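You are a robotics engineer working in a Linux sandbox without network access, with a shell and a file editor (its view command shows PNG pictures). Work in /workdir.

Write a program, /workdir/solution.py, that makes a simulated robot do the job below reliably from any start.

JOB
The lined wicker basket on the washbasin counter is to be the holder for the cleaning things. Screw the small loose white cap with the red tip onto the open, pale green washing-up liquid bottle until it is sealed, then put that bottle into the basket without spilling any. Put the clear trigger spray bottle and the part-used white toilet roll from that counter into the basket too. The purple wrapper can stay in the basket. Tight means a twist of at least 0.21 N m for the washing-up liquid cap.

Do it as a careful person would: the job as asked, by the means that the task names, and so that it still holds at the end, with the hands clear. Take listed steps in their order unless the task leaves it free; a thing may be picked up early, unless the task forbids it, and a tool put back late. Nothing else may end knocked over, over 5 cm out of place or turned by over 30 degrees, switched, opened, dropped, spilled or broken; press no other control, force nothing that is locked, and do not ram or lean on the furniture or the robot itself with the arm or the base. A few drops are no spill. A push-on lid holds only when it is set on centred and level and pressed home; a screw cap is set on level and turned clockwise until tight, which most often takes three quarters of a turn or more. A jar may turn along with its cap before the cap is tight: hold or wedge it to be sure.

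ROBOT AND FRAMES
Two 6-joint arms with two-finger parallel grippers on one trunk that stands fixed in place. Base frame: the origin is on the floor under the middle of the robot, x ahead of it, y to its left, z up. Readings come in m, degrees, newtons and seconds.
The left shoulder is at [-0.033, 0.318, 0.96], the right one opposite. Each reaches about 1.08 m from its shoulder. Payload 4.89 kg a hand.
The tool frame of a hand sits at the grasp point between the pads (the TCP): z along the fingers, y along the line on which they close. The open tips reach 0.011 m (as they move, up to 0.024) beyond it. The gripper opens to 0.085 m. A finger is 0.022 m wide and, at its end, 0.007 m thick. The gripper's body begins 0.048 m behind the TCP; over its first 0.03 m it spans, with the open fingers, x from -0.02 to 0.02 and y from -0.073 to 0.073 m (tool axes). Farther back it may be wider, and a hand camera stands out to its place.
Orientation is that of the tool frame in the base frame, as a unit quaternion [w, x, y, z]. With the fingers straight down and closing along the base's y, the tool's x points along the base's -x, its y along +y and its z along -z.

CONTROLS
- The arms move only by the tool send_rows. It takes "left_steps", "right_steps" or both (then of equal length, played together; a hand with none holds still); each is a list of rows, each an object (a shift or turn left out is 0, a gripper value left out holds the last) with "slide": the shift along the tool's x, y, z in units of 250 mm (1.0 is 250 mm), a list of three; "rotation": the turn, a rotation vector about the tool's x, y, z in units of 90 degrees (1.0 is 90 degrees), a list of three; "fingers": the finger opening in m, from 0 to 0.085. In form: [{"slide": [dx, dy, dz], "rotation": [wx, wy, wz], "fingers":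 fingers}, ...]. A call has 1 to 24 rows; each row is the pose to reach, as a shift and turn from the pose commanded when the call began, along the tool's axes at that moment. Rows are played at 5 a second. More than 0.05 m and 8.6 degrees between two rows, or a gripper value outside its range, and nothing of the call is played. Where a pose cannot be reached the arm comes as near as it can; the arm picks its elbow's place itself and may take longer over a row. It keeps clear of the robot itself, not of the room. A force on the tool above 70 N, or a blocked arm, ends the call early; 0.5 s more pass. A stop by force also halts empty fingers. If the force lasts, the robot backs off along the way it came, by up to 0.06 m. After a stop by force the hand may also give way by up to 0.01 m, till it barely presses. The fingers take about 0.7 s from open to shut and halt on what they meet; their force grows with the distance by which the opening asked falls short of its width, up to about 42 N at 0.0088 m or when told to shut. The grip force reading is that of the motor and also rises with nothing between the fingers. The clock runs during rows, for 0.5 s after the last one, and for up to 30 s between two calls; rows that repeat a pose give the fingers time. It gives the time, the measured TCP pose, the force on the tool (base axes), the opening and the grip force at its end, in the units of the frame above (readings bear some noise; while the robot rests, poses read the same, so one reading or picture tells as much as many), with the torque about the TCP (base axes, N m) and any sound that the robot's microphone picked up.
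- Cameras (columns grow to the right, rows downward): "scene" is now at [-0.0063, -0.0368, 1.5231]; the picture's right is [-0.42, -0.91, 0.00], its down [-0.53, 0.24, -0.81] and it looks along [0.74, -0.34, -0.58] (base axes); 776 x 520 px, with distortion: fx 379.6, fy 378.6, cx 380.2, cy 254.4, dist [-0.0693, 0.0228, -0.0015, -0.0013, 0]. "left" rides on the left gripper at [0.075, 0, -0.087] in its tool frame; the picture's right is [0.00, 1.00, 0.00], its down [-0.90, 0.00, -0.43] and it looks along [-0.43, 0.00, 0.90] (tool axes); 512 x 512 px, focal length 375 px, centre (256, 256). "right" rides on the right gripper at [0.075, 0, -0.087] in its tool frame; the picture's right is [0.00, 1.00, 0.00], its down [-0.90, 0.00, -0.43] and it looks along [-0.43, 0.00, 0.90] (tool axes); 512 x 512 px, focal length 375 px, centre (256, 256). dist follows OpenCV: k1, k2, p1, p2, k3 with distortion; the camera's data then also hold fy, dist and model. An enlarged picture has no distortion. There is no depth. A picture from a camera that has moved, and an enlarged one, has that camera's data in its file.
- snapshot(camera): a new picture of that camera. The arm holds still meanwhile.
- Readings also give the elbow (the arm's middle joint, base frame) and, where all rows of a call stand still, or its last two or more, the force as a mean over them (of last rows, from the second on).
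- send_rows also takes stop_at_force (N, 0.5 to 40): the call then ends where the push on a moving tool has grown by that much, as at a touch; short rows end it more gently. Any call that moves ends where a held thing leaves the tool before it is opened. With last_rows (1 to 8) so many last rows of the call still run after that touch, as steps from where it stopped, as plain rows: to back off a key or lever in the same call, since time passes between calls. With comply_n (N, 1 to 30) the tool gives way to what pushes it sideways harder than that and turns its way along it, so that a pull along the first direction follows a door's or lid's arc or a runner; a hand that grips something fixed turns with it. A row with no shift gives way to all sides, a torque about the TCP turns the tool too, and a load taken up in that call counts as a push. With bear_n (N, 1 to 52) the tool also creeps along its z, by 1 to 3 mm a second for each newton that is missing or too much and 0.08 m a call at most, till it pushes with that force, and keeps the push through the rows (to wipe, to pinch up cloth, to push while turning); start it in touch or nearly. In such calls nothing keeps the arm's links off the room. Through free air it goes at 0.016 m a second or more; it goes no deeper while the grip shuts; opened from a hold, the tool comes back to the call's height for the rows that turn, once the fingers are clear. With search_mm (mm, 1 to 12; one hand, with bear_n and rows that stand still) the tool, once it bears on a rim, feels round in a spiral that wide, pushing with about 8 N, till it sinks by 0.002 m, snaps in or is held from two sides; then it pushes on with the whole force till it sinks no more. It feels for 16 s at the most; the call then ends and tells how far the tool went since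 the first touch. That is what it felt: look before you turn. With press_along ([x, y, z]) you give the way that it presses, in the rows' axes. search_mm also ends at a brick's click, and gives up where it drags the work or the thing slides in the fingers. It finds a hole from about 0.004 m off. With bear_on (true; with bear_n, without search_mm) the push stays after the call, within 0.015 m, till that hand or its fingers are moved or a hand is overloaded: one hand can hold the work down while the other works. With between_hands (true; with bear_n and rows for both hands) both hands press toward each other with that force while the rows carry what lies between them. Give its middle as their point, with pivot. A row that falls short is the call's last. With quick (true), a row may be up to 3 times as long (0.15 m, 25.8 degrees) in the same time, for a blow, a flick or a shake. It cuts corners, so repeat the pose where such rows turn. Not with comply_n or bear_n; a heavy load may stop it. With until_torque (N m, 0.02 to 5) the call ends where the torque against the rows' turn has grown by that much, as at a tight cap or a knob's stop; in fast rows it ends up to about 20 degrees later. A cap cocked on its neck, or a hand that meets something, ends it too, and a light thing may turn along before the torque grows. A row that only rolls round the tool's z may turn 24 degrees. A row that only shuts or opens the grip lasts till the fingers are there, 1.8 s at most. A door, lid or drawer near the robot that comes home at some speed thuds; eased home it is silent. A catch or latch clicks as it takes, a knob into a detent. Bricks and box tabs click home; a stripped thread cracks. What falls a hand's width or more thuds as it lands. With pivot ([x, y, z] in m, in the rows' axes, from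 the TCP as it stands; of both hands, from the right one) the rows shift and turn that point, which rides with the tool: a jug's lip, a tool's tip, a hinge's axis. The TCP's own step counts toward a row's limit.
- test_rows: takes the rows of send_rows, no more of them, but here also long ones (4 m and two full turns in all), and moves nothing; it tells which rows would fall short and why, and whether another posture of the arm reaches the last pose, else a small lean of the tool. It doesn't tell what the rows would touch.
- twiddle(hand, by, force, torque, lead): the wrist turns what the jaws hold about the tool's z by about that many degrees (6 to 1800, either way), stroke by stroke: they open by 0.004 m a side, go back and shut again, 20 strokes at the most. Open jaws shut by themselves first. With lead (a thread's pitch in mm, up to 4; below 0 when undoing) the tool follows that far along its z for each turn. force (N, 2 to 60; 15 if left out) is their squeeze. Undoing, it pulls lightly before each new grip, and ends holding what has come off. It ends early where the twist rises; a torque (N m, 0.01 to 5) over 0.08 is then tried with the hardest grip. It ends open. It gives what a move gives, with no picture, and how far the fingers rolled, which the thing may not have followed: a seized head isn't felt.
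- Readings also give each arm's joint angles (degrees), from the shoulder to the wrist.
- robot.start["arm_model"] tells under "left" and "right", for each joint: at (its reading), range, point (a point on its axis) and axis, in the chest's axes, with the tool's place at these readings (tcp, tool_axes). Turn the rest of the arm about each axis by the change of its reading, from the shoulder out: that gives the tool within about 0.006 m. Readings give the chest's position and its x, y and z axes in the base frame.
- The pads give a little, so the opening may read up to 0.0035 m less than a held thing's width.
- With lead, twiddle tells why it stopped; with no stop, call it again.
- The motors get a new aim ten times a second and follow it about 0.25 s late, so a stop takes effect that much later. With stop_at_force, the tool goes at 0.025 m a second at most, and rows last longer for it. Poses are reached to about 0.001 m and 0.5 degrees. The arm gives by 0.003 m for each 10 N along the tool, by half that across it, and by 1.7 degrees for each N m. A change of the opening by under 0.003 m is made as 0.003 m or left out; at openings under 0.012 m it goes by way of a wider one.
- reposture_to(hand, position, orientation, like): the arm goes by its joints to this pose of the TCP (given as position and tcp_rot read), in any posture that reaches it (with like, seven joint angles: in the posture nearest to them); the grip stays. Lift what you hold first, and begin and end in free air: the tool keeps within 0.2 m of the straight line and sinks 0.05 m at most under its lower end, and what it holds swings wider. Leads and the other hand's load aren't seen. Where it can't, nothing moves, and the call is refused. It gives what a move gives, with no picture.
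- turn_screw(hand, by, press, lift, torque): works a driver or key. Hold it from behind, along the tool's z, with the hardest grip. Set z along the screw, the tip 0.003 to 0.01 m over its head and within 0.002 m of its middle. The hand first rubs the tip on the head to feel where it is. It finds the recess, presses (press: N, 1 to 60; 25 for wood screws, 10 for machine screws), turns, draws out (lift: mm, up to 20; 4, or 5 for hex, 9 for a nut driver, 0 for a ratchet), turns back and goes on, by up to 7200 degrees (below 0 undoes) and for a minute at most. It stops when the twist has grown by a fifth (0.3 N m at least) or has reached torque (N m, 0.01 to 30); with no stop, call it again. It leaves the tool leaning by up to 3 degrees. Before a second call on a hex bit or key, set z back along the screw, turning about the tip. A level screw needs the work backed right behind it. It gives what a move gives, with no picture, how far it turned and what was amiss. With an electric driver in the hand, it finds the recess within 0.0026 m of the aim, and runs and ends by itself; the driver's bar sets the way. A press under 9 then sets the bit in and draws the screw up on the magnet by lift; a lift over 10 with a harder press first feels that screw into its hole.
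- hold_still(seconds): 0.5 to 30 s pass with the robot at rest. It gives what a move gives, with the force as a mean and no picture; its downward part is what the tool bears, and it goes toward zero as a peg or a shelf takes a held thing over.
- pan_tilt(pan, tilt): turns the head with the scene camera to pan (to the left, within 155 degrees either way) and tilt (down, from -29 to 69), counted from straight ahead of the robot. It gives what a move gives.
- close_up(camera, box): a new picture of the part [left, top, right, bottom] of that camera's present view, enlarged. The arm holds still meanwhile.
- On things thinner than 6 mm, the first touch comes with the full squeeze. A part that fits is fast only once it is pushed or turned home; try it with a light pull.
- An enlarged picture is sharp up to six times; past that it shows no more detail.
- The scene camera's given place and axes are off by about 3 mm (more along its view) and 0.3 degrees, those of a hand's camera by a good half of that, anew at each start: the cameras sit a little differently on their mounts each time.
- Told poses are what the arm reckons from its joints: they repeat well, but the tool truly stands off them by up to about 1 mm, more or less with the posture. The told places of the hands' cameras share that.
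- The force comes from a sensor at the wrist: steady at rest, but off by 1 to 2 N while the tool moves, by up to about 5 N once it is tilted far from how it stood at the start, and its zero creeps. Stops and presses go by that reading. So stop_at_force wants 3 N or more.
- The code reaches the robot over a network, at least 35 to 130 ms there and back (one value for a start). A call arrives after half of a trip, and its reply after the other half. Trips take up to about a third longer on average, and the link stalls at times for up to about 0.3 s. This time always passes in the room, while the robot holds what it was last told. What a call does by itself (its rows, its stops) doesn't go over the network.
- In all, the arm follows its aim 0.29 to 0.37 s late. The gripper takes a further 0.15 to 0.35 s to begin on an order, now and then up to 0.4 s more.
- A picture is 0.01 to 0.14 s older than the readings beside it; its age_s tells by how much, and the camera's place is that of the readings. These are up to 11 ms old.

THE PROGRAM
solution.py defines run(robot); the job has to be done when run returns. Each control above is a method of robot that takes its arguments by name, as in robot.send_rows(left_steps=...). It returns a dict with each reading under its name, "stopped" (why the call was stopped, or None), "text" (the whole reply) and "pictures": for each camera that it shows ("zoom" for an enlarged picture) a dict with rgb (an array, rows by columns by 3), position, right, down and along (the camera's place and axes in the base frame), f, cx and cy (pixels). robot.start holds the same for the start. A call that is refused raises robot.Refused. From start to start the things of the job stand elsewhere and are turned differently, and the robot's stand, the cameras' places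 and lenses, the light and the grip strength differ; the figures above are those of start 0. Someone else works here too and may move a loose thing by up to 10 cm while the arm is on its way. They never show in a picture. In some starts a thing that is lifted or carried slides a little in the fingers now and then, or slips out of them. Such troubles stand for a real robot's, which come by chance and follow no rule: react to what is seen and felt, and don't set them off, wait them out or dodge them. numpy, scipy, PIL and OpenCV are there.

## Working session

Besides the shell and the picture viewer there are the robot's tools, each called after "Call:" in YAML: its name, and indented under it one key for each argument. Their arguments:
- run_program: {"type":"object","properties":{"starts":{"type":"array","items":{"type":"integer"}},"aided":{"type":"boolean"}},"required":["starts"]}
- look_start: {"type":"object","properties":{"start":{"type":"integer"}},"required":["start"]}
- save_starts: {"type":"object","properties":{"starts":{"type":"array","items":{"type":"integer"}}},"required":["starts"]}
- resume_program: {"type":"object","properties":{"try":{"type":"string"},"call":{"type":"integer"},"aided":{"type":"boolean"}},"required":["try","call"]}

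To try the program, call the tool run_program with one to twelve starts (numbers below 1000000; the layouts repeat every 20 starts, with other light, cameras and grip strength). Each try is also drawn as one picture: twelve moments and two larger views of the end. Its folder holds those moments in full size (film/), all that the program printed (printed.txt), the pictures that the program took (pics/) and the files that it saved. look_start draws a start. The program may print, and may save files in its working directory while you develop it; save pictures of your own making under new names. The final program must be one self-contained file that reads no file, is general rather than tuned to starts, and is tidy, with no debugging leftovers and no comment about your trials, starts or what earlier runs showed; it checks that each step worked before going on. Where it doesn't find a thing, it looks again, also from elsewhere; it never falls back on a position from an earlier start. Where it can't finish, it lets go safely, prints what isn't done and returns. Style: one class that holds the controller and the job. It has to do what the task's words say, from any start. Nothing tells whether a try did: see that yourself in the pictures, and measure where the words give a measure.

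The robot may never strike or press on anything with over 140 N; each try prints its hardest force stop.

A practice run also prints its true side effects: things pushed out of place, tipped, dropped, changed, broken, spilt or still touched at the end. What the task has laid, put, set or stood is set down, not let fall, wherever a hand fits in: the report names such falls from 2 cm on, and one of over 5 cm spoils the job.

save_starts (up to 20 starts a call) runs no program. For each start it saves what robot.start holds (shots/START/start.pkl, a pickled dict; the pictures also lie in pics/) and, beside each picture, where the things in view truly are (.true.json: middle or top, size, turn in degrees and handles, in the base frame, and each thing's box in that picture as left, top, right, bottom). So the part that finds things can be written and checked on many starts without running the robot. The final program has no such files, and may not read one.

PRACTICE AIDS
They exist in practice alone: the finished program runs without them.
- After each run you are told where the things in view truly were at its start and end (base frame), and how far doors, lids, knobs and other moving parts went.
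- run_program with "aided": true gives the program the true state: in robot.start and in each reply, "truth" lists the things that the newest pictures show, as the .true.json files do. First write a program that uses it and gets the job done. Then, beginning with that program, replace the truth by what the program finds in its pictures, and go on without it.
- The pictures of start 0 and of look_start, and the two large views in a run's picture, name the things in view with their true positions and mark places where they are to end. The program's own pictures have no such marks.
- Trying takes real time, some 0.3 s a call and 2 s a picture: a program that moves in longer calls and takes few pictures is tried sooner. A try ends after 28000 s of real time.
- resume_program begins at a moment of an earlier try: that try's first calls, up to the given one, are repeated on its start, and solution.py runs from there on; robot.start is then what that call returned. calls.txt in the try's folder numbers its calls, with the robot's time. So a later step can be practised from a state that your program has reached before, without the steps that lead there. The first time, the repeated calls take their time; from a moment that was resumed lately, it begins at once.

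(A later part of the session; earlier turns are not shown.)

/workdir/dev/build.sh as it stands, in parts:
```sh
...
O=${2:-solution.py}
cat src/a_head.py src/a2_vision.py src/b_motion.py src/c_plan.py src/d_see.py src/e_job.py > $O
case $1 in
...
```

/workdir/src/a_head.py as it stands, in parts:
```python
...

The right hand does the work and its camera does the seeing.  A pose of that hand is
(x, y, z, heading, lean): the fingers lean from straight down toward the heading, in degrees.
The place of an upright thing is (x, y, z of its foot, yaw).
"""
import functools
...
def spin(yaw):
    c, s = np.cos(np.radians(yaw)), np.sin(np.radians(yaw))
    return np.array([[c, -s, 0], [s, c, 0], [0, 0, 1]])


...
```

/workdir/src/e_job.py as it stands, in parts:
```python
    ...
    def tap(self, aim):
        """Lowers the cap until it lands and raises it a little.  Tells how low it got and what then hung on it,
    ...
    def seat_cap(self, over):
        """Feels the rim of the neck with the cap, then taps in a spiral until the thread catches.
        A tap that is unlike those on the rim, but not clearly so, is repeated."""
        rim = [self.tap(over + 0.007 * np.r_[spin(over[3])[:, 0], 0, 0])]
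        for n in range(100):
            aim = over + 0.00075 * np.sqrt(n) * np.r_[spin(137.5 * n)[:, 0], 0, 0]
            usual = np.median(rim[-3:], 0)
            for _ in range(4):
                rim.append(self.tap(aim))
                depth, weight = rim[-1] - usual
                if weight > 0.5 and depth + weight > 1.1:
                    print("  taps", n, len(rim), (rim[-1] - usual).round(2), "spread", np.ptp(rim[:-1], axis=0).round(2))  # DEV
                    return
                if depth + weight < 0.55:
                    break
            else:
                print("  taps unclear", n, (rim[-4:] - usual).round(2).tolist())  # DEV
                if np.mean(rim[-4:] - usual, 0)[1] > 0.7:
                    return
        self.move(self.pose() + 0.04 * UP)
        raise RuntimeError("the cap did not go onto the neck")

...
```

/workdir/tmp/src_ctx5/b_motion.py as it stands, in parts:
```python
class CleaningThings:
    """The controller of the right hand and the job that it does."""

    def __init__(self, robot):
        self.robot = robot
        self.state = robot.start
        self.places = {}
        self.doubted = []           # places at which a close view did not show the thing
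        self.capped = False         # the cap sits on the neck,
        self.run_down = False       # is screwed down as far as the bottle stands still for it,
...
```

Call:
run_program:
  starts: [204,343,342,307,361,362,366,369]
  aided: true

```text
start 204: the program ran to its end; ended at 399 s after 183 calls; force stops 0; side effects: none; picture: runs/036_start204/film.png
truly, at the start (base frame, m): washing-up liquid bottle middle [0.792, -0.35, 0.944], turned 15.0 degrees; lined wicker basket middle [0.664, -0.183, 0.948], turned -180.0 degrees; glass cleaner spray middle [0.758, -0.443, 0.978], turned -166.0 degrees; part-used toilet roll middle [0.648, -0.411, 0.896], turned -180.0 degrees; dark teal towel middle [0.494, 0.343, 1.288], its own corners [[0.611, 0.316, 0.894], [0.387, 0.372, 0.885], [0.362, 0.341, 1.284], [0.593, 0.292, 1.274]], 7% lying open; red spray trigger middle [0.796, -0.433, 1.068], turned to -0.0 degrees (shut 0.0, open 22.0)
truly, at the end (base frame, m): washing-up liquid bottle middle [0.711, -0.138, 0.956], turned 167.0 degrees; lined wicker basket middle [0.664, -0.183, 0.948], turned -180.0 degrees; glass cleaner spray middle [0.712, -0.22, 0.99], turned -179.0 degrees; part-used toilet roll middle [0.606, -0.15, 0.908], turned -104.0 degrees; washing-up liquid cap middle [0.712, -0.136, 1.059], turned 92.0 degrees; dark teal towel middle [0.494, 0.343, 1.288], its own corners [[0.611, 0.316, 0.894], [0.387, 0.372, 0.885], [0.362, 0.341, 1.284], [0.593, 0.292, 1.274]], 7% lying open; purple toilet roll pack middle [0.671, -0.19, 0.867]
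truly, parts that move: red spray trigger turns from 0 (shut) to 22 (open) degrees: -0 at the start, -0 to -0 on the way, -0 at the end; blue tap lever turns from 0 (shut) to 90 (open) degrees: 0 at the start, 0 to 0 on the way, 0 at the end; hot tap knob turns from 0 (shut) to 90 (open) degrees: 0 at the start, 0 to 0 on the way, 0 at the end; hand soap pump slides from 0 (shut) to 12 (open) mm: -0 at the start, -0 to -0 on the way, -0 at the end
  taps 1 4 [1.07 0.6 ] spread [1.06 0.57]
Done.

start 343: the program ran to its end; ended at 364 s after 182 calls; force stops 0; side effects: none; picture: runs/036_start343/film.png
truly, at the start (base frame, m): washing-up liquid bottle middle [0.817, -0.377, 0.944], turned -130.0 degrees; lined wicker basket middle [0.76, -0.189, 0.948], turned -5.0 degrees; glass cleaner spray middle [0.753, -0.473, 0.978], turned -8.0 degrees; part-used toilet roll middle [0.653, -0.366, 0.896], turned 124.0 degrees; dark teal towel middle [0.494, 0.343, 1.288], its own corners [[0.61, 0.317, 0.894], [0.386, 0.372, 0.886], [0.362, 0.341, 1.283], [0.593, 0.292, 1.274]], 7% lying open; heater cord middle [0.304, -0.848, 1.34]; red spray trigger middle [0.713, -0.467, 1.068], turned to -0.0 degrees (shut 0.0, open 22.0)
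truly, at the end (base frame, m): washing-up liquid bottle middle [0.809, -0.158, 0.955], turned -17.0 degrees; lined wicker basket middle [0.76, -0.189, 0.948], turned -5.0 degrees; glass cleaner spray middle [0.789, -0.227, 0.99], turned 4.0 degrees; part-used toilet roll middle [0.712, -0.162, 0.908], turned 115.0 degrees; red spray trigger middle [0.749, -0.231, 1.079], turned to -0.0 degrees (shut 0.0, open 22.0); washing-up liquid cap middle [0.809, -0.158, 1.058], turned 80.0 degrees; dark teal towel middle [0.494, 0.343, 1.288], its own corners [[0.61, 0.317, 0.894], [0.386, 0.372, 0.886], [0.362, 0.341, 1.283], [0.593, 0.292, 1.274]], 7% lying open; purple toilet roll pack middle [0.777, -0.178, 0.877]
truly, parts that move: red spray trigger turns from 0 (shut) to 22 (open) degrees: -0 at the start, -0 to -0 on the way, -0 at the end; blue tap lever turns from 0 (shut) to 90 (open) degrees: 0 at the start, 0 to 0 on the way, 0 at the end; hot tap knob turns from 0 (shut) to 90 (open) degrees: 0 at the start, 0 to 0 on the way, 0 at the end
  taps 2 4 [0.9  1.29] spread [0.01 0.24]
Done.

start 342: the program ran to its end; ended at 590 s after 322 calls; force stops 0; side effects: none; picture: runs/036_start342/film.png
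truly, at the start (base frame, m): washing-up liquid bottle middle [0.867, -0.455, 0.944], turned 71.0 degrees; lined wicker basket middle [0.737, -0.201, 0.948], turned -169.0 degrees; glass cleaner spray middle [0.758, -0.443, 0.978], turned -166.0 degrees; part-used toilet roll middle [0.63, -0.374, 0.896], turned -81.0 degrees; heater cord middle [0.304, -0.848, 1.34]; dark teal towel middle [0.494, 0.343, 1.288], its own corners [[0.611, 0.316, 0.894], [0.387, 0.372, 0.885], [0.362, 0.341, 1.284], [0.593, 0.292, 1.274]], 7% lying open
truly, at the end (base frame, m): washing-up liquid bottle middle [0.777, -0.154, 0.956], turned -180.0 degrees; lined wicker basket middle [0.737, -0.201, 0.948], turned -169.0 degrees; glass cleaner spray middle [0.792, -0.229, 0.99], turned -168.0 degrees; part-used toilet roll middle [0.683, -0.183, 0.909], turned 3.0 degrees; washing-up liquid cap middle [0.778, -0.152, 1.059], turned 122.0 degrees; dark teal towel middle [0.494, 0.343, 1.288], its own corners [[0.611, 0.316, 0.894], [0.387, 0.372, 0.885], [0.362, 0.341, 1.284], [0.593, 0.292, 1.274]], 7% lying open; purple toilet roll pack middle [0.744, -0.208, 0.867]
truly, parts that move: red spray trigger turns from 0 (shut) to 22 (open) degrees: -0 at the start, -0 to -0 on the way, -0 at the end; blue tap lever turns from 0 (shut) to 90 (open) degrees: 0 at the start, 0 to 0 on the way, 0 at the end; hot tap knob turns from 0 (shut) to 90 (open) degrees: 0 at the start, 0 to 0 on the way, 0 at the end; hand soap pump slides from 0 (shut) to 12 (open) mm: -0 at the start, -0 to -0 on the way, -0 at the end
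  taps 19 22 [0.9  1.33] spread [0.05 0.86]
Done.

start 307: the program ran to its end; ended at 441 s after 215 calls; force stops 0; side effects: none; picture: runs/036_start307/film.png
truly, at the start (base frame, m): washing-up liquid bottle middle [0.766, -0.378, 0.944], turned 176.0 degrees; lined wicker basket middle [0.738, -0.228, 0.948], turned 4.0 degrees; glass cleaner spray middle [0.789, -0.473, 0.978], turned -15.0 degrees; part-used toilet roll middle [0.614, -0.392, 0.896], turned -27.0 degrees; dark teal towel middle [0.494, 0.342, 1.288], its own corners [[0.611, 0.316, 0.894], [0.387, 0.371, 0.885], [0.361, 0.341, 1.284], [0.593, 0.293, 1.274]], 7% lying open; red spray trigger middle [0.751, -0.463, 1.068], turned to -0.0 degrees (shut 0.0, open 22.0)
truly, at the end (base frame, m): washing-up liquid bottle middle [0.782, -0.182, 0.955], turned -165.0 degrees; lined wicker basket middle [0.736, -0.227, 0.948], turned 4.0 degrees; glass cleaner spray middle [0.771, -0.261, 0.99], turned 12.0 degrees; part-used toilet roll middle [0.68, -0.197, 0.908], turned 48.0 degrees; red spray trigger middle [0.733, -0.27, 1.08], turned to -0.0 degrees (shut 0.0, open 22.0); washing-up liquid cap middle [0.782, -0.182, 1.058], turned -63.0 degrees; dark teal towel middle [0.494, 0.342, 1.288], its own corners [[0.611, 0.316, 0.894], [0.387, 0.371, 0.885], [0.361, 0.341, 1.284], [0.593, 0.293, 1.274]], 7% lying open; purple toilet roll pack middle [0.749, -0.215, 0.874]
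truly, parts that move: red spray trigger turns from 0 (shut) to 22 (open) degrees: -0 at the start, -0 to -0 on the way, -0 at the end; blue tap lever turns from 0 (shut) to 90 (open) degrees: 0 at the start, 0 to 0 on the way, 0 at the end; hot tap knob turns from 0 (shut) to 90 (open) degrees: 0 at the start, 0 to 0 on the way, 0 at the end; hand soap pump slides from 0 (shut) to 12 (open) mm: -0 at the start, -0 to -0 on the way, -0 at the end
  taps 5 7 [0.87 0.95] spread [0.03 0.33]
Trouble: the fingers missed the roll
Done.

start 361: the program ran to its end; ended at 455 s after 217 calls; force stops 0; side effects: none; picture: runs/036_start361/film.png
truly, at the start (base frame, m): washing-up liquid bottle middle [0.87, -0.422, 0.944], turned -88.0 degrees; lined wicker basket middle [0.707, -0.226, 0.948], turned 180.0 degrees; glass cleaner spray middle [0.775, -0.445, 0.978], turned -105.0 degrees; part-used toilet roll middle [0.665, -0.4, 0.896], turned 137.0 degrees; dark teal towel middle [0.494, 0.342, 1.288], its own corners [[0.611, 0.316, 0.894], [0.387, 0.371, 0.885], [0.362, 0.341, 1.284], [0.593, 0.292, 1.274]], 7% lying open
truly, at the end (base frame, m): washing-up liquid bottle middle [0.756, -0.189, 0.956], turned -10.0 degrees; lined wicker basket middle [0.707, -0.226, 0.948], turned 180.0 degrees; glass cleaner spray middle [0.758, -0.262, 0.99], turned -180.0 degrees; part-used toilet roll middle [0.658, -0.2, 0.908], turned -155.0 degrees; red spray trigger middle [0.798, -0.262, 1.079], turned to -0.0 degrees (shut 0.0, open 22.0); hot tap knob middle [0.826, -0.733, 1.096], turned to 0.0 degrees (shut 0.0, open 90.0); washing-up liquid cap middle [0.757, -0.188, 1.059], turned -52.0 degrees; dark teal towel middle [0.494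, 0.342, 1.288], its own corners [[0.611, 0.316, 0.894], [0.387, 0.371, 0.885], [0.362, 0.341, 1.284], [0.593, 0.292, 1.274]], 7% lying open; hand soap pump middle [0.803, -0.828, 1.039], slid to -0.0 (shut 0.0, open 0.012); purple toilet roll pack middle [0.711, -0.234, 0.867]
truly, parts that move: red spray trigger turns from 0 (shut) to 22 (open) degrees: -0 at the start, -0 to -0 on the way, -0 at the end; hot tap knob turns from 0 (shut) to 90 (open) degrees: 0 at the start, 0 to 0 on the way, 0 at the end; hand soap pump slides from 0 (shut) to 12 (open) mm: -0 at the start, -0 to -0 on the way, -0 at the end; blue tap lever turns from 0 (shut) to 90 (open) degrees: 0 at the start, 0 to 0 on the way, 0 at the end
  taps 0 2 [0.9  0.76] spread [0. 0.]
Done.

start 362: the program ran to its end; ended at 487 s after 232 calls; force stops 0; side effects: none; picture: runs/036_start362/film.png
truly, at the start (base frame, m): washing-up liquid bottle middle [0.867, -0.455, 0.944], turned 71.0 degrees; lined wicker basket middle [0.737, -0.201, 0.948], turned -169.0 degrees; glass cleaner spray middle [0.758, -0.443, 0.978], turned -166.0 degrees; part-used toilet roll middle [0.63, -0.374, 0.896], turned -81.0 degrees; dark teal towel middle [0.494, 0.343, 1.288], its own corners [[0.61, 0.317, 0.894], [0.386, 0.372, 0.886], [0.362, 0.341, 1.283], [0.593, 0.292, 1.274]], 7% lying open
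truly, at the end (base frame, m): washing-up liquid bottle middle [0.782, -0.153, 0.956], turned 177.0 degrees; lined wicker basket middle [0.737, -0.201, 0.948], turned -169.0 degrees; glass cleaner spray middle [0.789, -0.228, 0.99], turned -170.0 degrees; part-used toilet roll middle [0.689, -0.178, 0.909], turned 0.0 degrees; hot tap knob middle [0.826, -0.733, 1.096], turned to 0.0 degrees (shut 0.0, open 90.0); red spray trigger middle [0.828, -0.222, 1.08], turned to -0.0 degrees (shut 0.0, open 22.0); dark teal towel middle [0.494, 0.343, 1.288], its own corners [[0.61, 0.317, 0.894], [0.386, 0.372, 0.886], [0.362, 0.341, 1.283], [0.593, 0.292, 1.274]], 7% lying open; washing-up liquid cap middle [0.783, -0.151, 1.059], turned 112.0 degrees
truly, parts that move: red spray trigger turns from 0 (shut) to 22 (open) degrees: -0 at the start, -0 to -0 on the way, -0 at the end; blue tap lever turns from 0 (shut) to 90 (open) degrees: 0 at the start, 0 to 0 on the way, 0 at the end; hot tap knob turns from 0 (shut) to 90 (open) degrees: 0 at the start, 0 to 0 on the way, 0 at the end
  taps 0 2 [0.86 1.33] spread [0. 0.]
Done.

start 366: the program ran to its end; ended at 489 s after 236 calls; force stops 0; side effects: none; picture: runs/036_start366/film.png
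truly, at the start (base frame, m): washing-up liquid bottle middle [0.862, -0.453, 0.944], turned 92.0 degrees; lined wicker basket middle [0.722, -0.206, 0.948], turned -13.0 degrees; glass cleaner spray middle [0.758, -0.443, 0.978], turned -166.0 degrees; part-used toilet roll middle [0.624, -0.398, 0.896], turned 116.0 degrees; dark teal towel middle [0.494, 0.342, 1.288], its own corners [[0.611, 0.316, 0.894], [0.387, 0.372, 0.885], [0.362, 0.341, 1.284], [0.593, 0.292, 1.274]], 7% lying open; heater cord middle [0.304, -0.848, 1.34]
truly, at the end (base frame, m): washing-up liquid bottle middle [0.774, -0.178, 0.955], turned 153.0 degrees; lined wicker basket middle [0.722, -0.206, 0.948], turned -13.0 degrees; glass cleaner spray middle [0.759, -0.251, 0.99], turned 168.0 degrees; part-used toilet roll middle [0.677, -0.164, 0.909], turned 174.0 degrees; red spray trigger middle [0.798, -0.261, 1.08], turned to -0.0 degrees (shut 0.0, open 22.0); hot tap knob middle [0.826, -0.733, 1.096], turned to 0.0 degrees (shut 0.0, open 90.0); dark teal towel middle [0.494, 0.342, 1.288], its own corners [[0.611, 0.316, 0.894], [0.387, 0.372, 0.885], [0.362, 0.341, 1.284], [0.593, 0.292, 1.274]], 7% lying open; washing-up liquid cap middle [0.774, -0.178, 1.058], turned -21.0 degrees; hand soap pump middle [0.803, -0.828, 1.039], slid to -0.0 (shut 0.0, open 0.012)
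truly, parts that move: red spray trigger turns from 0 (shut) to 22 (open) degrees: -0 at the start, -0 to -0 on the way, -0 at the end; blue tap lever turns from 0 (shut) to 90 (open) degrees: 0 at the start, 0 to 0 on the way, 0 at the end; hot tap knob turns from 0 (shut) to 90 (open) degrees: 0 at the start, 0 to 0 on the way, 0 at the end; hand soap pump slides from 0 (shut) to 12 (open) mm: -0 at the start, -0 to -0 on the way, -0 at the end
  taps 2 4 [0.9  0.95] spread [0.02 0.1 ]
Done.

start 369: the program ran to its end; ended at 585 s after 281 calls; force stops 0; side effects: none; picture: runs/036_start369/film.png
truly, at the start (base frame, m): washing-up liquid bottle middle [0.867, -0.428, 0.944], turned -162.0 degrees; lined wicker basket middle [0.707, -0.226, 0.948], turned -180.0 degrees; glass cleaner spray middle [0.758, -0.443, 0.978], turned -166.0 degrees; part-used toilet roll middle [0.613, -0.401, 0.896], turned 27.0 degrees; dark teal towel middle [0.494, 0.343, 1.288], its own corners [[0.611, 0.316, 0.894], [0.387, 0.372, 0.885], [0.361, 0.341, 1.284], [0.593, 0.292, 1.274]], 7% lying open
truly, at the end (base frame, m): washing-up liquid bottle middle [0.754, -0.186, 0.956], turned 180.0 degrees; lined wicker basket middle [0.707, -0.226, 0.948], turned 180.0 degrees; glass cleaner spray middle [0.755, -0.257, 0.99], turned 180.0 degrees; part-used toilet roll middle [0.648, -0.203, 0.909], turned 26.0 degrees; hot tap knob middle [0.826, -0.733, 1.096], turned to 0.0 degrees (shut 0.0, open 90.0); red spray trigger middle [0.795, -0.256, 1.079], turned to -0.0 degrees (shut 0.0, open 22.0); washing-up liquid cap middle [0.755, -0.184, 1.059], turned 28.0 degrees; dark teal towel middle [0.494, 0.343, 1.288], its own corners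 [[0.611, 0.316, 0.894], [0.387, 0.372, 0.885], [0.361, 0.341, 1.284], [0.593, 0.292, 1.274]], 7% lying open; purple toilet roll pack middle [0.709, -0.237, 0.867]; hand soap bottle middle [0.808, -0.835, 0.963], turned -149.0 degrees
truly, parts that move: red spray trigger turns from 0 (shut) to 22 (open) degrees: -0 at the start, -0 to -0 on the way, -0 at the end; blue tap lever turns from 0 (shut) to 90 (open) degrees: 0 at the start, 0 to 0 on the way, 0 at the end; hot tap knob turns from 0 (shut) to 90 (open) degrees: 0 at the start, 0 to 0 on the way, 0 at the end; hand soap pump slides from 0 (shut) to 12 (open) mm: -0 at the start, -0 to -0 on the way, -0 at the end
Trouble: the hand was held up on its way (stopped in row 3 (right hand): the held thing left the tool; the commanded pose is now the measured one)
  taps 5 7 [0.89 0.9 ] spread [0.02 0.29]
Done.
```

```bash
cd /workdir && grep -n -B14 -A22 "Trouble:" runs/036_start369/full.txt | cut -c1-220; echo ----; grep -n "tap\|confirm\|survey" runs/036_start342/full.txt | cut -c1-160 | head -70; echo; grep -n " tap" runs/036_start204/full.txt
```

```text
36-   survey7 bottle m0.35 [ 0.866 -0.426] err -1.4 2.2 y-7
37-   survey7 spray m0.31 [ 0.75  -0.434] err 0.1 2.2 y0
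38-   survey7 cap m0.29 [ 0.619 -0.477]
39-  arc None
40-     . send_rows 81.8 [ 0.6796 -0.5001  1.2098 54.9467 30.349 ] [-1.2, 0.1, 1.9] [-0.17, -0.03, -0.06] 0.038 0.1 
41-     . send_rows 86.5 [  0.8449  -0.4139   1.1604 -29.7773  19.9172] [-0.4, 0.2, 0.0] [-0.05, -0.05, 0.01] 0.0347 0.0 
42-     . send_rows 88.0 [  0.8447  -0.414    1.101  -29.7915  20.0553] [0.3, -0.1, -0.1] [-0.01, 0.05, 0.02] 0.0347 0.2 
43-   confirm:bottle bottle m0.38 [ 0.868 -0.43 ] err 1.1 -2.3 y-7
44-     . send_rows 89.5 [  0.8476  -0.4167   1.0964 -30.3705  19.9402] [0.0, 0.0, 0.5] [0.01, 0.03, 0.03] 0.0347 0.1 
45-     . send_rows 92.3 [  0.8614  -0.4254   1.0532 -29.7773  19.9172] [0.3, 0.2, 0.3] [-0.04, 0.07, 0.0] 0.0347 0.1 
46-     . send_rows 94.0 [  0.8612  -0.4253   1.0535 -29.7773  19.9172] [0.2, 0.3, 0.4] [-0.03, 0.09, 0.01] 0.0155 24.5 
47-  took bottle 94.0 0.0155 24.5 [0.2, 0.3, 0.4]
48-     . send_rows 95.4 [  0.8612  -0.4253   1.0644 -29.7722  20.0262] [0.4, -0.2, 0.3] [0.03, 0.08, 0.0] 0.0152 1.5 
49-     . send_rows 97.0 [  0.8588  -0.4124   1.0673 -29.835   20.2128] [-0.1, 0.3, 0.1] [-0.06, -0.01, 0.0] 0.0079 0.1 stopped in row 3 (right hand): the held thing left the tool; the comma
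50:Trouble: the hand was held up on its way (stopped in row 3 (right hand): the held thing left the tool; the commanded pose is now the measured one)
51-Trouble at 97.0 [  0.859  -0.412   1.067 -29.835  20.213]
52-     . send_rows 98.4 [  0.8589  -0.4125   1.0671 -29.835   20.2128] [-0.1, 0.2, 0.0] [-0.05, -0.01, 0.0] 0.038 0.1 
53-     . send_rows 101.0 [  0.8401  -0.402    1.1253 -29.835   20.2128] [0.1, 0.3, 0.2] [-0.05, 0.04, -0.02] 0.038 0.1 
54-     . send_rows 102.6 [  0.8401  -0.402    1.1254 -29.835   20.2128] [0.1, 0.2, 0.1] [-0.03, 0.03, -0.01] 0.0 26.8 
55-     . send_rows 104.2 [  0.8401  -0.402    1.1254 -29.835   20.2128] [0.0, 0.2, 0.4] [-0.03, 0.02, -0.02] 0.038 0.1 
56-     . send_rows 105.9 [  0.8155  -0.3883   1.2002 -29.8418  20.1717] [0.3, 0.4, -0.6] [-0.09, 0.03, -0.02] 0.038 0.1 
57-     . send_rows 109.5 [ 0.5333 -0.2402  1.3279 -0.2248 22.7322] [0.1, -0.2, 1.3] [0.01, 0.11, 0.02] 0.038 0.1 
58-     . send_rows 112.5 [ 0.6851 -0.3992  1.2815  0.102   6.188 ] [-0.4, 0.1, 0.5] [-0.02, -0.04, 0.0] 0.038 0.0 
59-     . send_rows 115.3 [  0.6041  -0.292    1.1797 -21.981   38.7134] [0.1, -0.3, 0.5] [0.03, 0.09, 0.03] 0.038 0.1 
60-     . send_rows 117.6 [ 0.5547 -0.41    1.1377 -0.1068 42.4535] [0.1, -0.2, 1.8] [-0.02, 0.25, 0.04] 0.038 0.1 
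61-     . send_rows 119.9 [ 0.5922 -0.508   1.1572 27.0486 42.1395] [0.0, -0.1, 2.4] [-0.15, 0.26, 0.03] 0.038 0.0 
62-     . send_rows 122.6 [ 0.6798 -0.5     1.2097 55.3085 30.065 ] [-0.7, 0.3, 1.8] [-0.19, 0.02, -0.04] 0.038 0.1 
63-   survey14 basket m0.49 [ 0.707 -0.226] err -0.1 0.4 y0
64-   survey14 roll m0.70 [ 0.613 -0.4  ] err 0.0 1.0 y-0
65-   survey14 bottle m0.34 [ 0.863 -0.424] err -2.2 2.4 y2
66-   survey14 spray m0.31 [ 0.75  -0.434] err -0.5 2.2 y0
67-   survey14 cap m0.29 [ 0.619 -0.477]
68-  arc None
69-     . send_rows 133.0 [ 0.6799 -0.5001  1.2095 55.3085 30.065 ] [-0.8, 0.2, 1.6] [-0.16, 0.01, -0.05] 0.038 0.0 
70-     . send_rows 137.7 [  0.8427  -0.4125   1.1612 -30.2421  20.1237] [0.2, 0.1, 0.9] [-0.01, 0.08, 0.0] 0.0347 0.1 
71-     . send_rows 139.3 [  0.8418  -0.4121   1.1013 -30.2421  20.1237] [-0.3, 0.7, 0.8] [-0.09, 0.01, 0.0] 0.0347 0.1 
72-   confirm:bottle bottle m0.32 [ 0.866 -0.425] err 1.3 0.9 y2
----
8:   survey0 basket m0.45 [ 0.74  -0.202] err 2.6 -0.9 y-0
9:   survey0 roll m0.72 [ 0.632 -0.373] err 1.8 0.5 y0
10:   survey0 bottle m0.34 [ 0.864 -0.454] err -2.7 0.7 y-15
11:   survey0 spray m0.29 [ 0.759 -0.441] err 1.0 1.6 y1
12:   survey0 cap m0.37 [ 0.622 -0.477]
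16:   confirm:spray spray m0.27 [ 0.758 -0.442] err 0.5 1.1 y1
34:   survey7 basket m0.45 [ 0.739 -0.201] err 2.0 -0.3 y-0
35:   survey7 roll m0.70 [ 0.632 -0.373] err 2.0 0.5 y-0
36:   survey7 bottle m0.40 [ 0.868 -0.455] err 1.0 0.0 y-7
37:   survey7 spray m0.24 [ 0.749 -0.451] err 1.4 1.7 y1
38:   survey7 cap m0.36 [ 0.622 -0.478]
43:   confirm:bottle bottle m0.27 [ 0.87  -0.454] err 2.5 0.5 y-7
63:   survey14 basket m0.45 [ 0.739 -0.202] err 1.7 -0.9 y-0
64:   survey14 roll m0.70 [ 0.632 -0.373] err 2.5 0.5 y-0
65:   survey14 bottle m0.34 [ 0.827 -0.374] err 2.2 0.3 y-15
66:   survey14 spray m0.23 [ 0.749 -0.451] err 1.4 1.7 y1
67:   survey14 cap m0.38 [ 0.621 -0.478]
71:   confirm:cap cap m0.39 [ 0.62  -0.478]
80:   confirm:bottle bottle m0.15 [ 0.824 -0.378] err -0.8 -3.7 y-15
86:   tap [-0.1  0.2 -0.5] 1.1
91:   tap [-0.1 -0.2 -0.4] 0.7
96:   tap [ 0.4  0.4 -0.3] -0.3
101:   tap [ 0.2 -0.4 -0.3] 1.0
106:   tap [-0.3  0.3 -0.3] 0.7
111:   tap [ 0.2  0.1 -0.3] 0.2
116:   tap [ 0.1 -0.1 -0.3] 1.0
121:   tap [-0.1 -0.2 -0.3] 0.4
126:   tap [-0.3 -0.3 -0.6] 0.7
131:   tap [ 0.4 -0.  -0.4] 0.5
136:   tap [ 0.3  0.2 -0.4] 0.8
141:   tap [-0.2 -0.1 -0.5] 0.6
146:   tap [ 0.2 -0.1 -0.6] 1.4
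151:   tap [ 0.2 -0.1 -0.4] 0.7
156:   tap [ 0.   0.1 -0.5] 0.6
161:   tap [ 0.1 -0.1 -0.3] 1.2
166:   tap [-0.5  0.  -0.6] 0.1
171:   tap [-0.4 -0.  -0.7] 1.1
176:   tap [ 0.2  0.4 -0.3] 1.5
181:   tap [-0.3  0.1 -0.3] 0.4
186:   tap [-0.1 -0.4 -0.2] 1.1
191:   tap [ 0.7  0.6 -9.7] -1.7
192:  taps 19 22 [0.9  1.33] spread [0.05 0.86]
237:   survey22 basket m0.45 [ 0.74  -0.201] err 2.6 -0.3 y-0
238:   survey22 roll m0.71 [ 0.632 -0.373] err 2.5 0.8 y0
239:   survey22 bottle m0.42 [ 0.824 -0.374] err 0.0 0.0 y-16
240:   survey22 spray m0.25 [ 0.75  -0.451] err 1.8 1.8 y1
245:   confirm:bottle bottle m0.33 [ 0.826 -0.372] err 2.0 2.0 y-16
304:   survey29 basket m0.44 [ 0.738 -0.201] err 1.1 -0.3 y1
305:   survey29 roll m0.72 [ 0.632 -0.373] err 1.7 0.8 y0
306:   survey29 bottle m0.51 [ 0.779 -0.152] err 2.2 1.5 y-4
307:   survey29 spray m0.24 [ 0.75  -0.451] err 1.7 1.7 y1
311:   confirm:spray spray m0.25 [ 0.75  -0.451] err 1.7 1.7 y1
334:   survey36 basket m0.43 [ 0.739 -0.202] err 2.0 -0.6 y-0
335:   survey36 roll m0.70 [ 0.632 -0.373] err 2.2 0.8 y-0
336:   survey36 bottle m0.52 [ 0.779 -0.153] err 2.4 0.9 y-4
337:   survey36 spray m0.24 [ 0.795 -0.231] err 2.3 -2.0 y0
341:   confirm:roll roll m0.59 [ 0.631 -0.374] err 1.2 -0.2 y-0
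364:   survey43 basket m0.42 [ 0.738 -0.201] err 1.4 -0.3 y-0
365:   survey43 roll m0.33 [ 0.684 -0.182] err 0.5 0.8 y0
366:   survey43 bottle m0.52 [ 0.779 -0.153] err 2.3 0.5 y-4
367:   survey43 spray m0.23 [ 0.794 -0.231] err 2.1 -1.7 y0
371:   survey43 basket m0.40 [ 0.738 -0.201] err 0.8 -0.3 y-0
372:   survey43 roll m0.56 [ 0.684 -0.182] err 0.5 1.1 y0
373:   survey43 bottle m0.55 [ 0.778 -0.154] err 1.1 0.4 y-4
374:   survey43 spray m0.23 [ 0.794 -0.231] err 2.2 -1.5 y0

31:   tap [ 0.6 -0.  -0.4] -1.2
36:   tap [ 0.   0.1 -0.5] -0.3
41:   tap [ -0.5  -0.3 -11.5] -1.5
46:   tap [  0.5   0.6 -11.7] -2.0
47:  taps 1 4 [1.07 0.6 ] spread [1.06 0.57]
```

```bash
cd /workdir && python - <<'EOF'
def sub(path, old, new):
    s=open(path).read()
    assert s.count(old)==1,(path,old,s.count(old))
    open(path,'w').write(s.replace(old,new))
sub('src/e_job.py',"rim = [self.tap(over + 0.007 * np.r_[spin(over[3])[:, 0], 0, 0])]","rim = [self.tap(over + 0.0075 * np.r_[spin(over[3])[:, 0], 0, 0]) for _ in range(3)]")
sub('src/a_head.py','''The right hand does the work and its camera does the seeing.  A pose of that hand is
(x, y, z, heading, lean): the fingers lean from straight down toward the heading, in degrees.
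The place of an upright thing is (x, y, z of its foot, yaw).
''','''The right hand does the work and its camera does the seeing; the left hand holds the bottle for the last twist.
A pose of a hand is (x, y, z, heading, lean): the fingers lean from straight down toward the heading.
The place of an upright thing is (x, y, z of its foot, yaw).  Lengths are in metres and angles in degrees.
''')
sub('src/b_motion.py','"""The controller of the right hand and the job that it does."""','"""The controller of the hands and the job that they do."""')
EOF
sed -n 70,100p runs/036_start369/full.txt | cut -c1-200; dev/build.sh dev
```

```text
     . send_rows 137.7 [  0.8427  -0.4125   1.1612 -30.2421  20.1237] [0.2, 0.1, 0.9] [-0.01, 0.08, 0.0] 0.0347 0.1 
     . send_rows 139.3 [  0.8418  -0.4121   1.1013 -30.2421  20.1237] [-0.3, 0.7, 0.8] [-0.09, 0.01, 0.0] 0.0347 0.1 
   confirm:bottle bottle m0.32 [ 0.866 -0.425] err 1.3 0.9 y2
     . send_rows 140.7 [  0.8457  -0.4129   1.0956 -29.7018  20.0893] [0.3, 0.4, 0.5] [-0.06, 0.08, -0.01] 0.0347 0.1 
     . send_rows 143.3 [  0.8588  -0.4207   1.0545 -30.2286  19.7775] [0.8, -0.4, 0.1] [0.04, 0.13, 0.01] 0.0347 0.0 
     . send_rows 145.6 [  0.8588  -0.4207   1.0545 -30.1386  19.812 ] [0.9, 0.2, 0.0] [-0.06, 0.16, -0.02] 0.0132 33.8 
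  took bottle 145.6 0.0132 33.8 [0.9, 0.2, 0.0]
     . send_rows 147.0 [  0.8589  -0.4208   1.0637 -30.1386  19.812 ] [-0.2, 0.3, -2.4] [-0.06, -0.02, 0.0] 0.0132 34.0 
     . send_rows 149.0 [  0.8503  -0.3834   1.0651 -30.1437  19.703 ] [-0.4, 0.3, -2.0] [-0.04, -0.03, 0.01] 0.0132 34.1 
     . send_rows 151.2 [  0.8292  -0.3444   1.064  -30.1386  19.812 ] [-0.1, 0.0, -2.6] [-0.01, -0.01, 0.0] 0.0132 34.0 
     . send_rows 152.6 [  0.8209  -0.3574   1.0643 -30.1248  19.6736] [0.5, 0.4, -2.0] [-0.06, 0.1, -0.03] 0.0132 34.0 
     . send_rows 154.9 [  0.821   -0.3574   1.0546 -30.1248  19.6736] [0.2, 0.5, -1.7] [-0.07, 0.06, -0.02] 0.0132 34.1 stopped in row 8 (right hand): the force on the tool changed by as muc
     . send_rows 156.6 [  0.821   -0.3574   1.0547 -30.1248  19.6736] [0.3, 0.3, 0.2] [-0.04, 0.07, -0.01] 0.038 0.0 
     . send_rows 159.2 [  0.8024  -0.3463   1.1122 -30.1248  19.6736] [0.0, 0.4, -0.4] [-0.07, 0.0, -0.01] 0.038 0.1 
     . send_rows 160.8 [  0.8024  -0.3464   1.1123 -30.1248  19.6736] [-0.1, 0.1, -0.4] [-0.03, -0.01, 0.0] 0.0 27.5 
     . send_rows 162.4 [  0.8024  -0.3463   1.1123 -30.1248  19.6736] [0.1, 0.3, -0.2] [-0.05, 0.03, -0.01] 0.038 0.1 
     . send_rows 166.0 [ 0.5325 -0.2408  1.3274  0.0898 22.7322] [0.8, 0.1, 0.8] [-0.03, 0.18, -0.01] 0.038 0.1 
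     . send_rows 169.0 [ 0.684  -0.4001  1.2815  0.2289  6.4232] [0.2, 0.2, 1.1] [-0.04, 0.06, 0.0] 0.038 0.0 
     . send_rows 171.8 [  0.6053  -0.2916   1.1796 -22.0126  38.4841] [0.7, -0.9, 0.5] [0.1, 0.16, 0.07] 0.038 0.0 
     . send_rows 174.0 [ 0.5537 -0.4094  1.1375 -0.0177 42.4542] [0.4, 0.1, 1.5] [-0.05, 0.25, 0.01] 0.038 0.0 
     . send_rows 176.4 [ 0.5913 -0.5083  1.1563 26.838  42.4508] [0.1, 0.2, 1.7] [-0.15, 0.21, 0.01] 0.038 0.0 
     . send_rows 179.0 [ 0.6799 -0.5003  1.2097 54.8702 30.024 ] [-0.9, -0.6, 1.3] [-0.03, -0.02, -0.02] 0.038 0.0 
   survey21 basket m0.48 [ 0.707 -0.226] err -0.1 0.1 y0
   survey21 roll m0.70 [ 0.613 -0.399] err -0.3 2.0 y-0
   survey21 bottle m0.30 [ 0.823 -0.361] err -2.6 2.0 y-4
   survey21 spray m0.31 [ 0.75  -0.434] err -0.5 2.1 y0
   survey21 cap m0.28 [ 0.619 -0.477]
  arc (np.int64(50), np.int64(0))
     . send_rows 188.1 [ 0.6799 -0.5003  1.2098 54.8439 29.9731] [-0.5, -0.4, 1.6] [-0.07, 0.04, -0.01] 0.0449 0.1 
     . send_rows 193.2 [  0.6198  -0.4765   0.9246 -39.7706  -0.1858] [0.5, 0.1, -0.4] [-0.02, 0.08, 0.01] 0.0449 0.1 
   confirm:cap cap m0.39 [ 0.619 -0.478]
```

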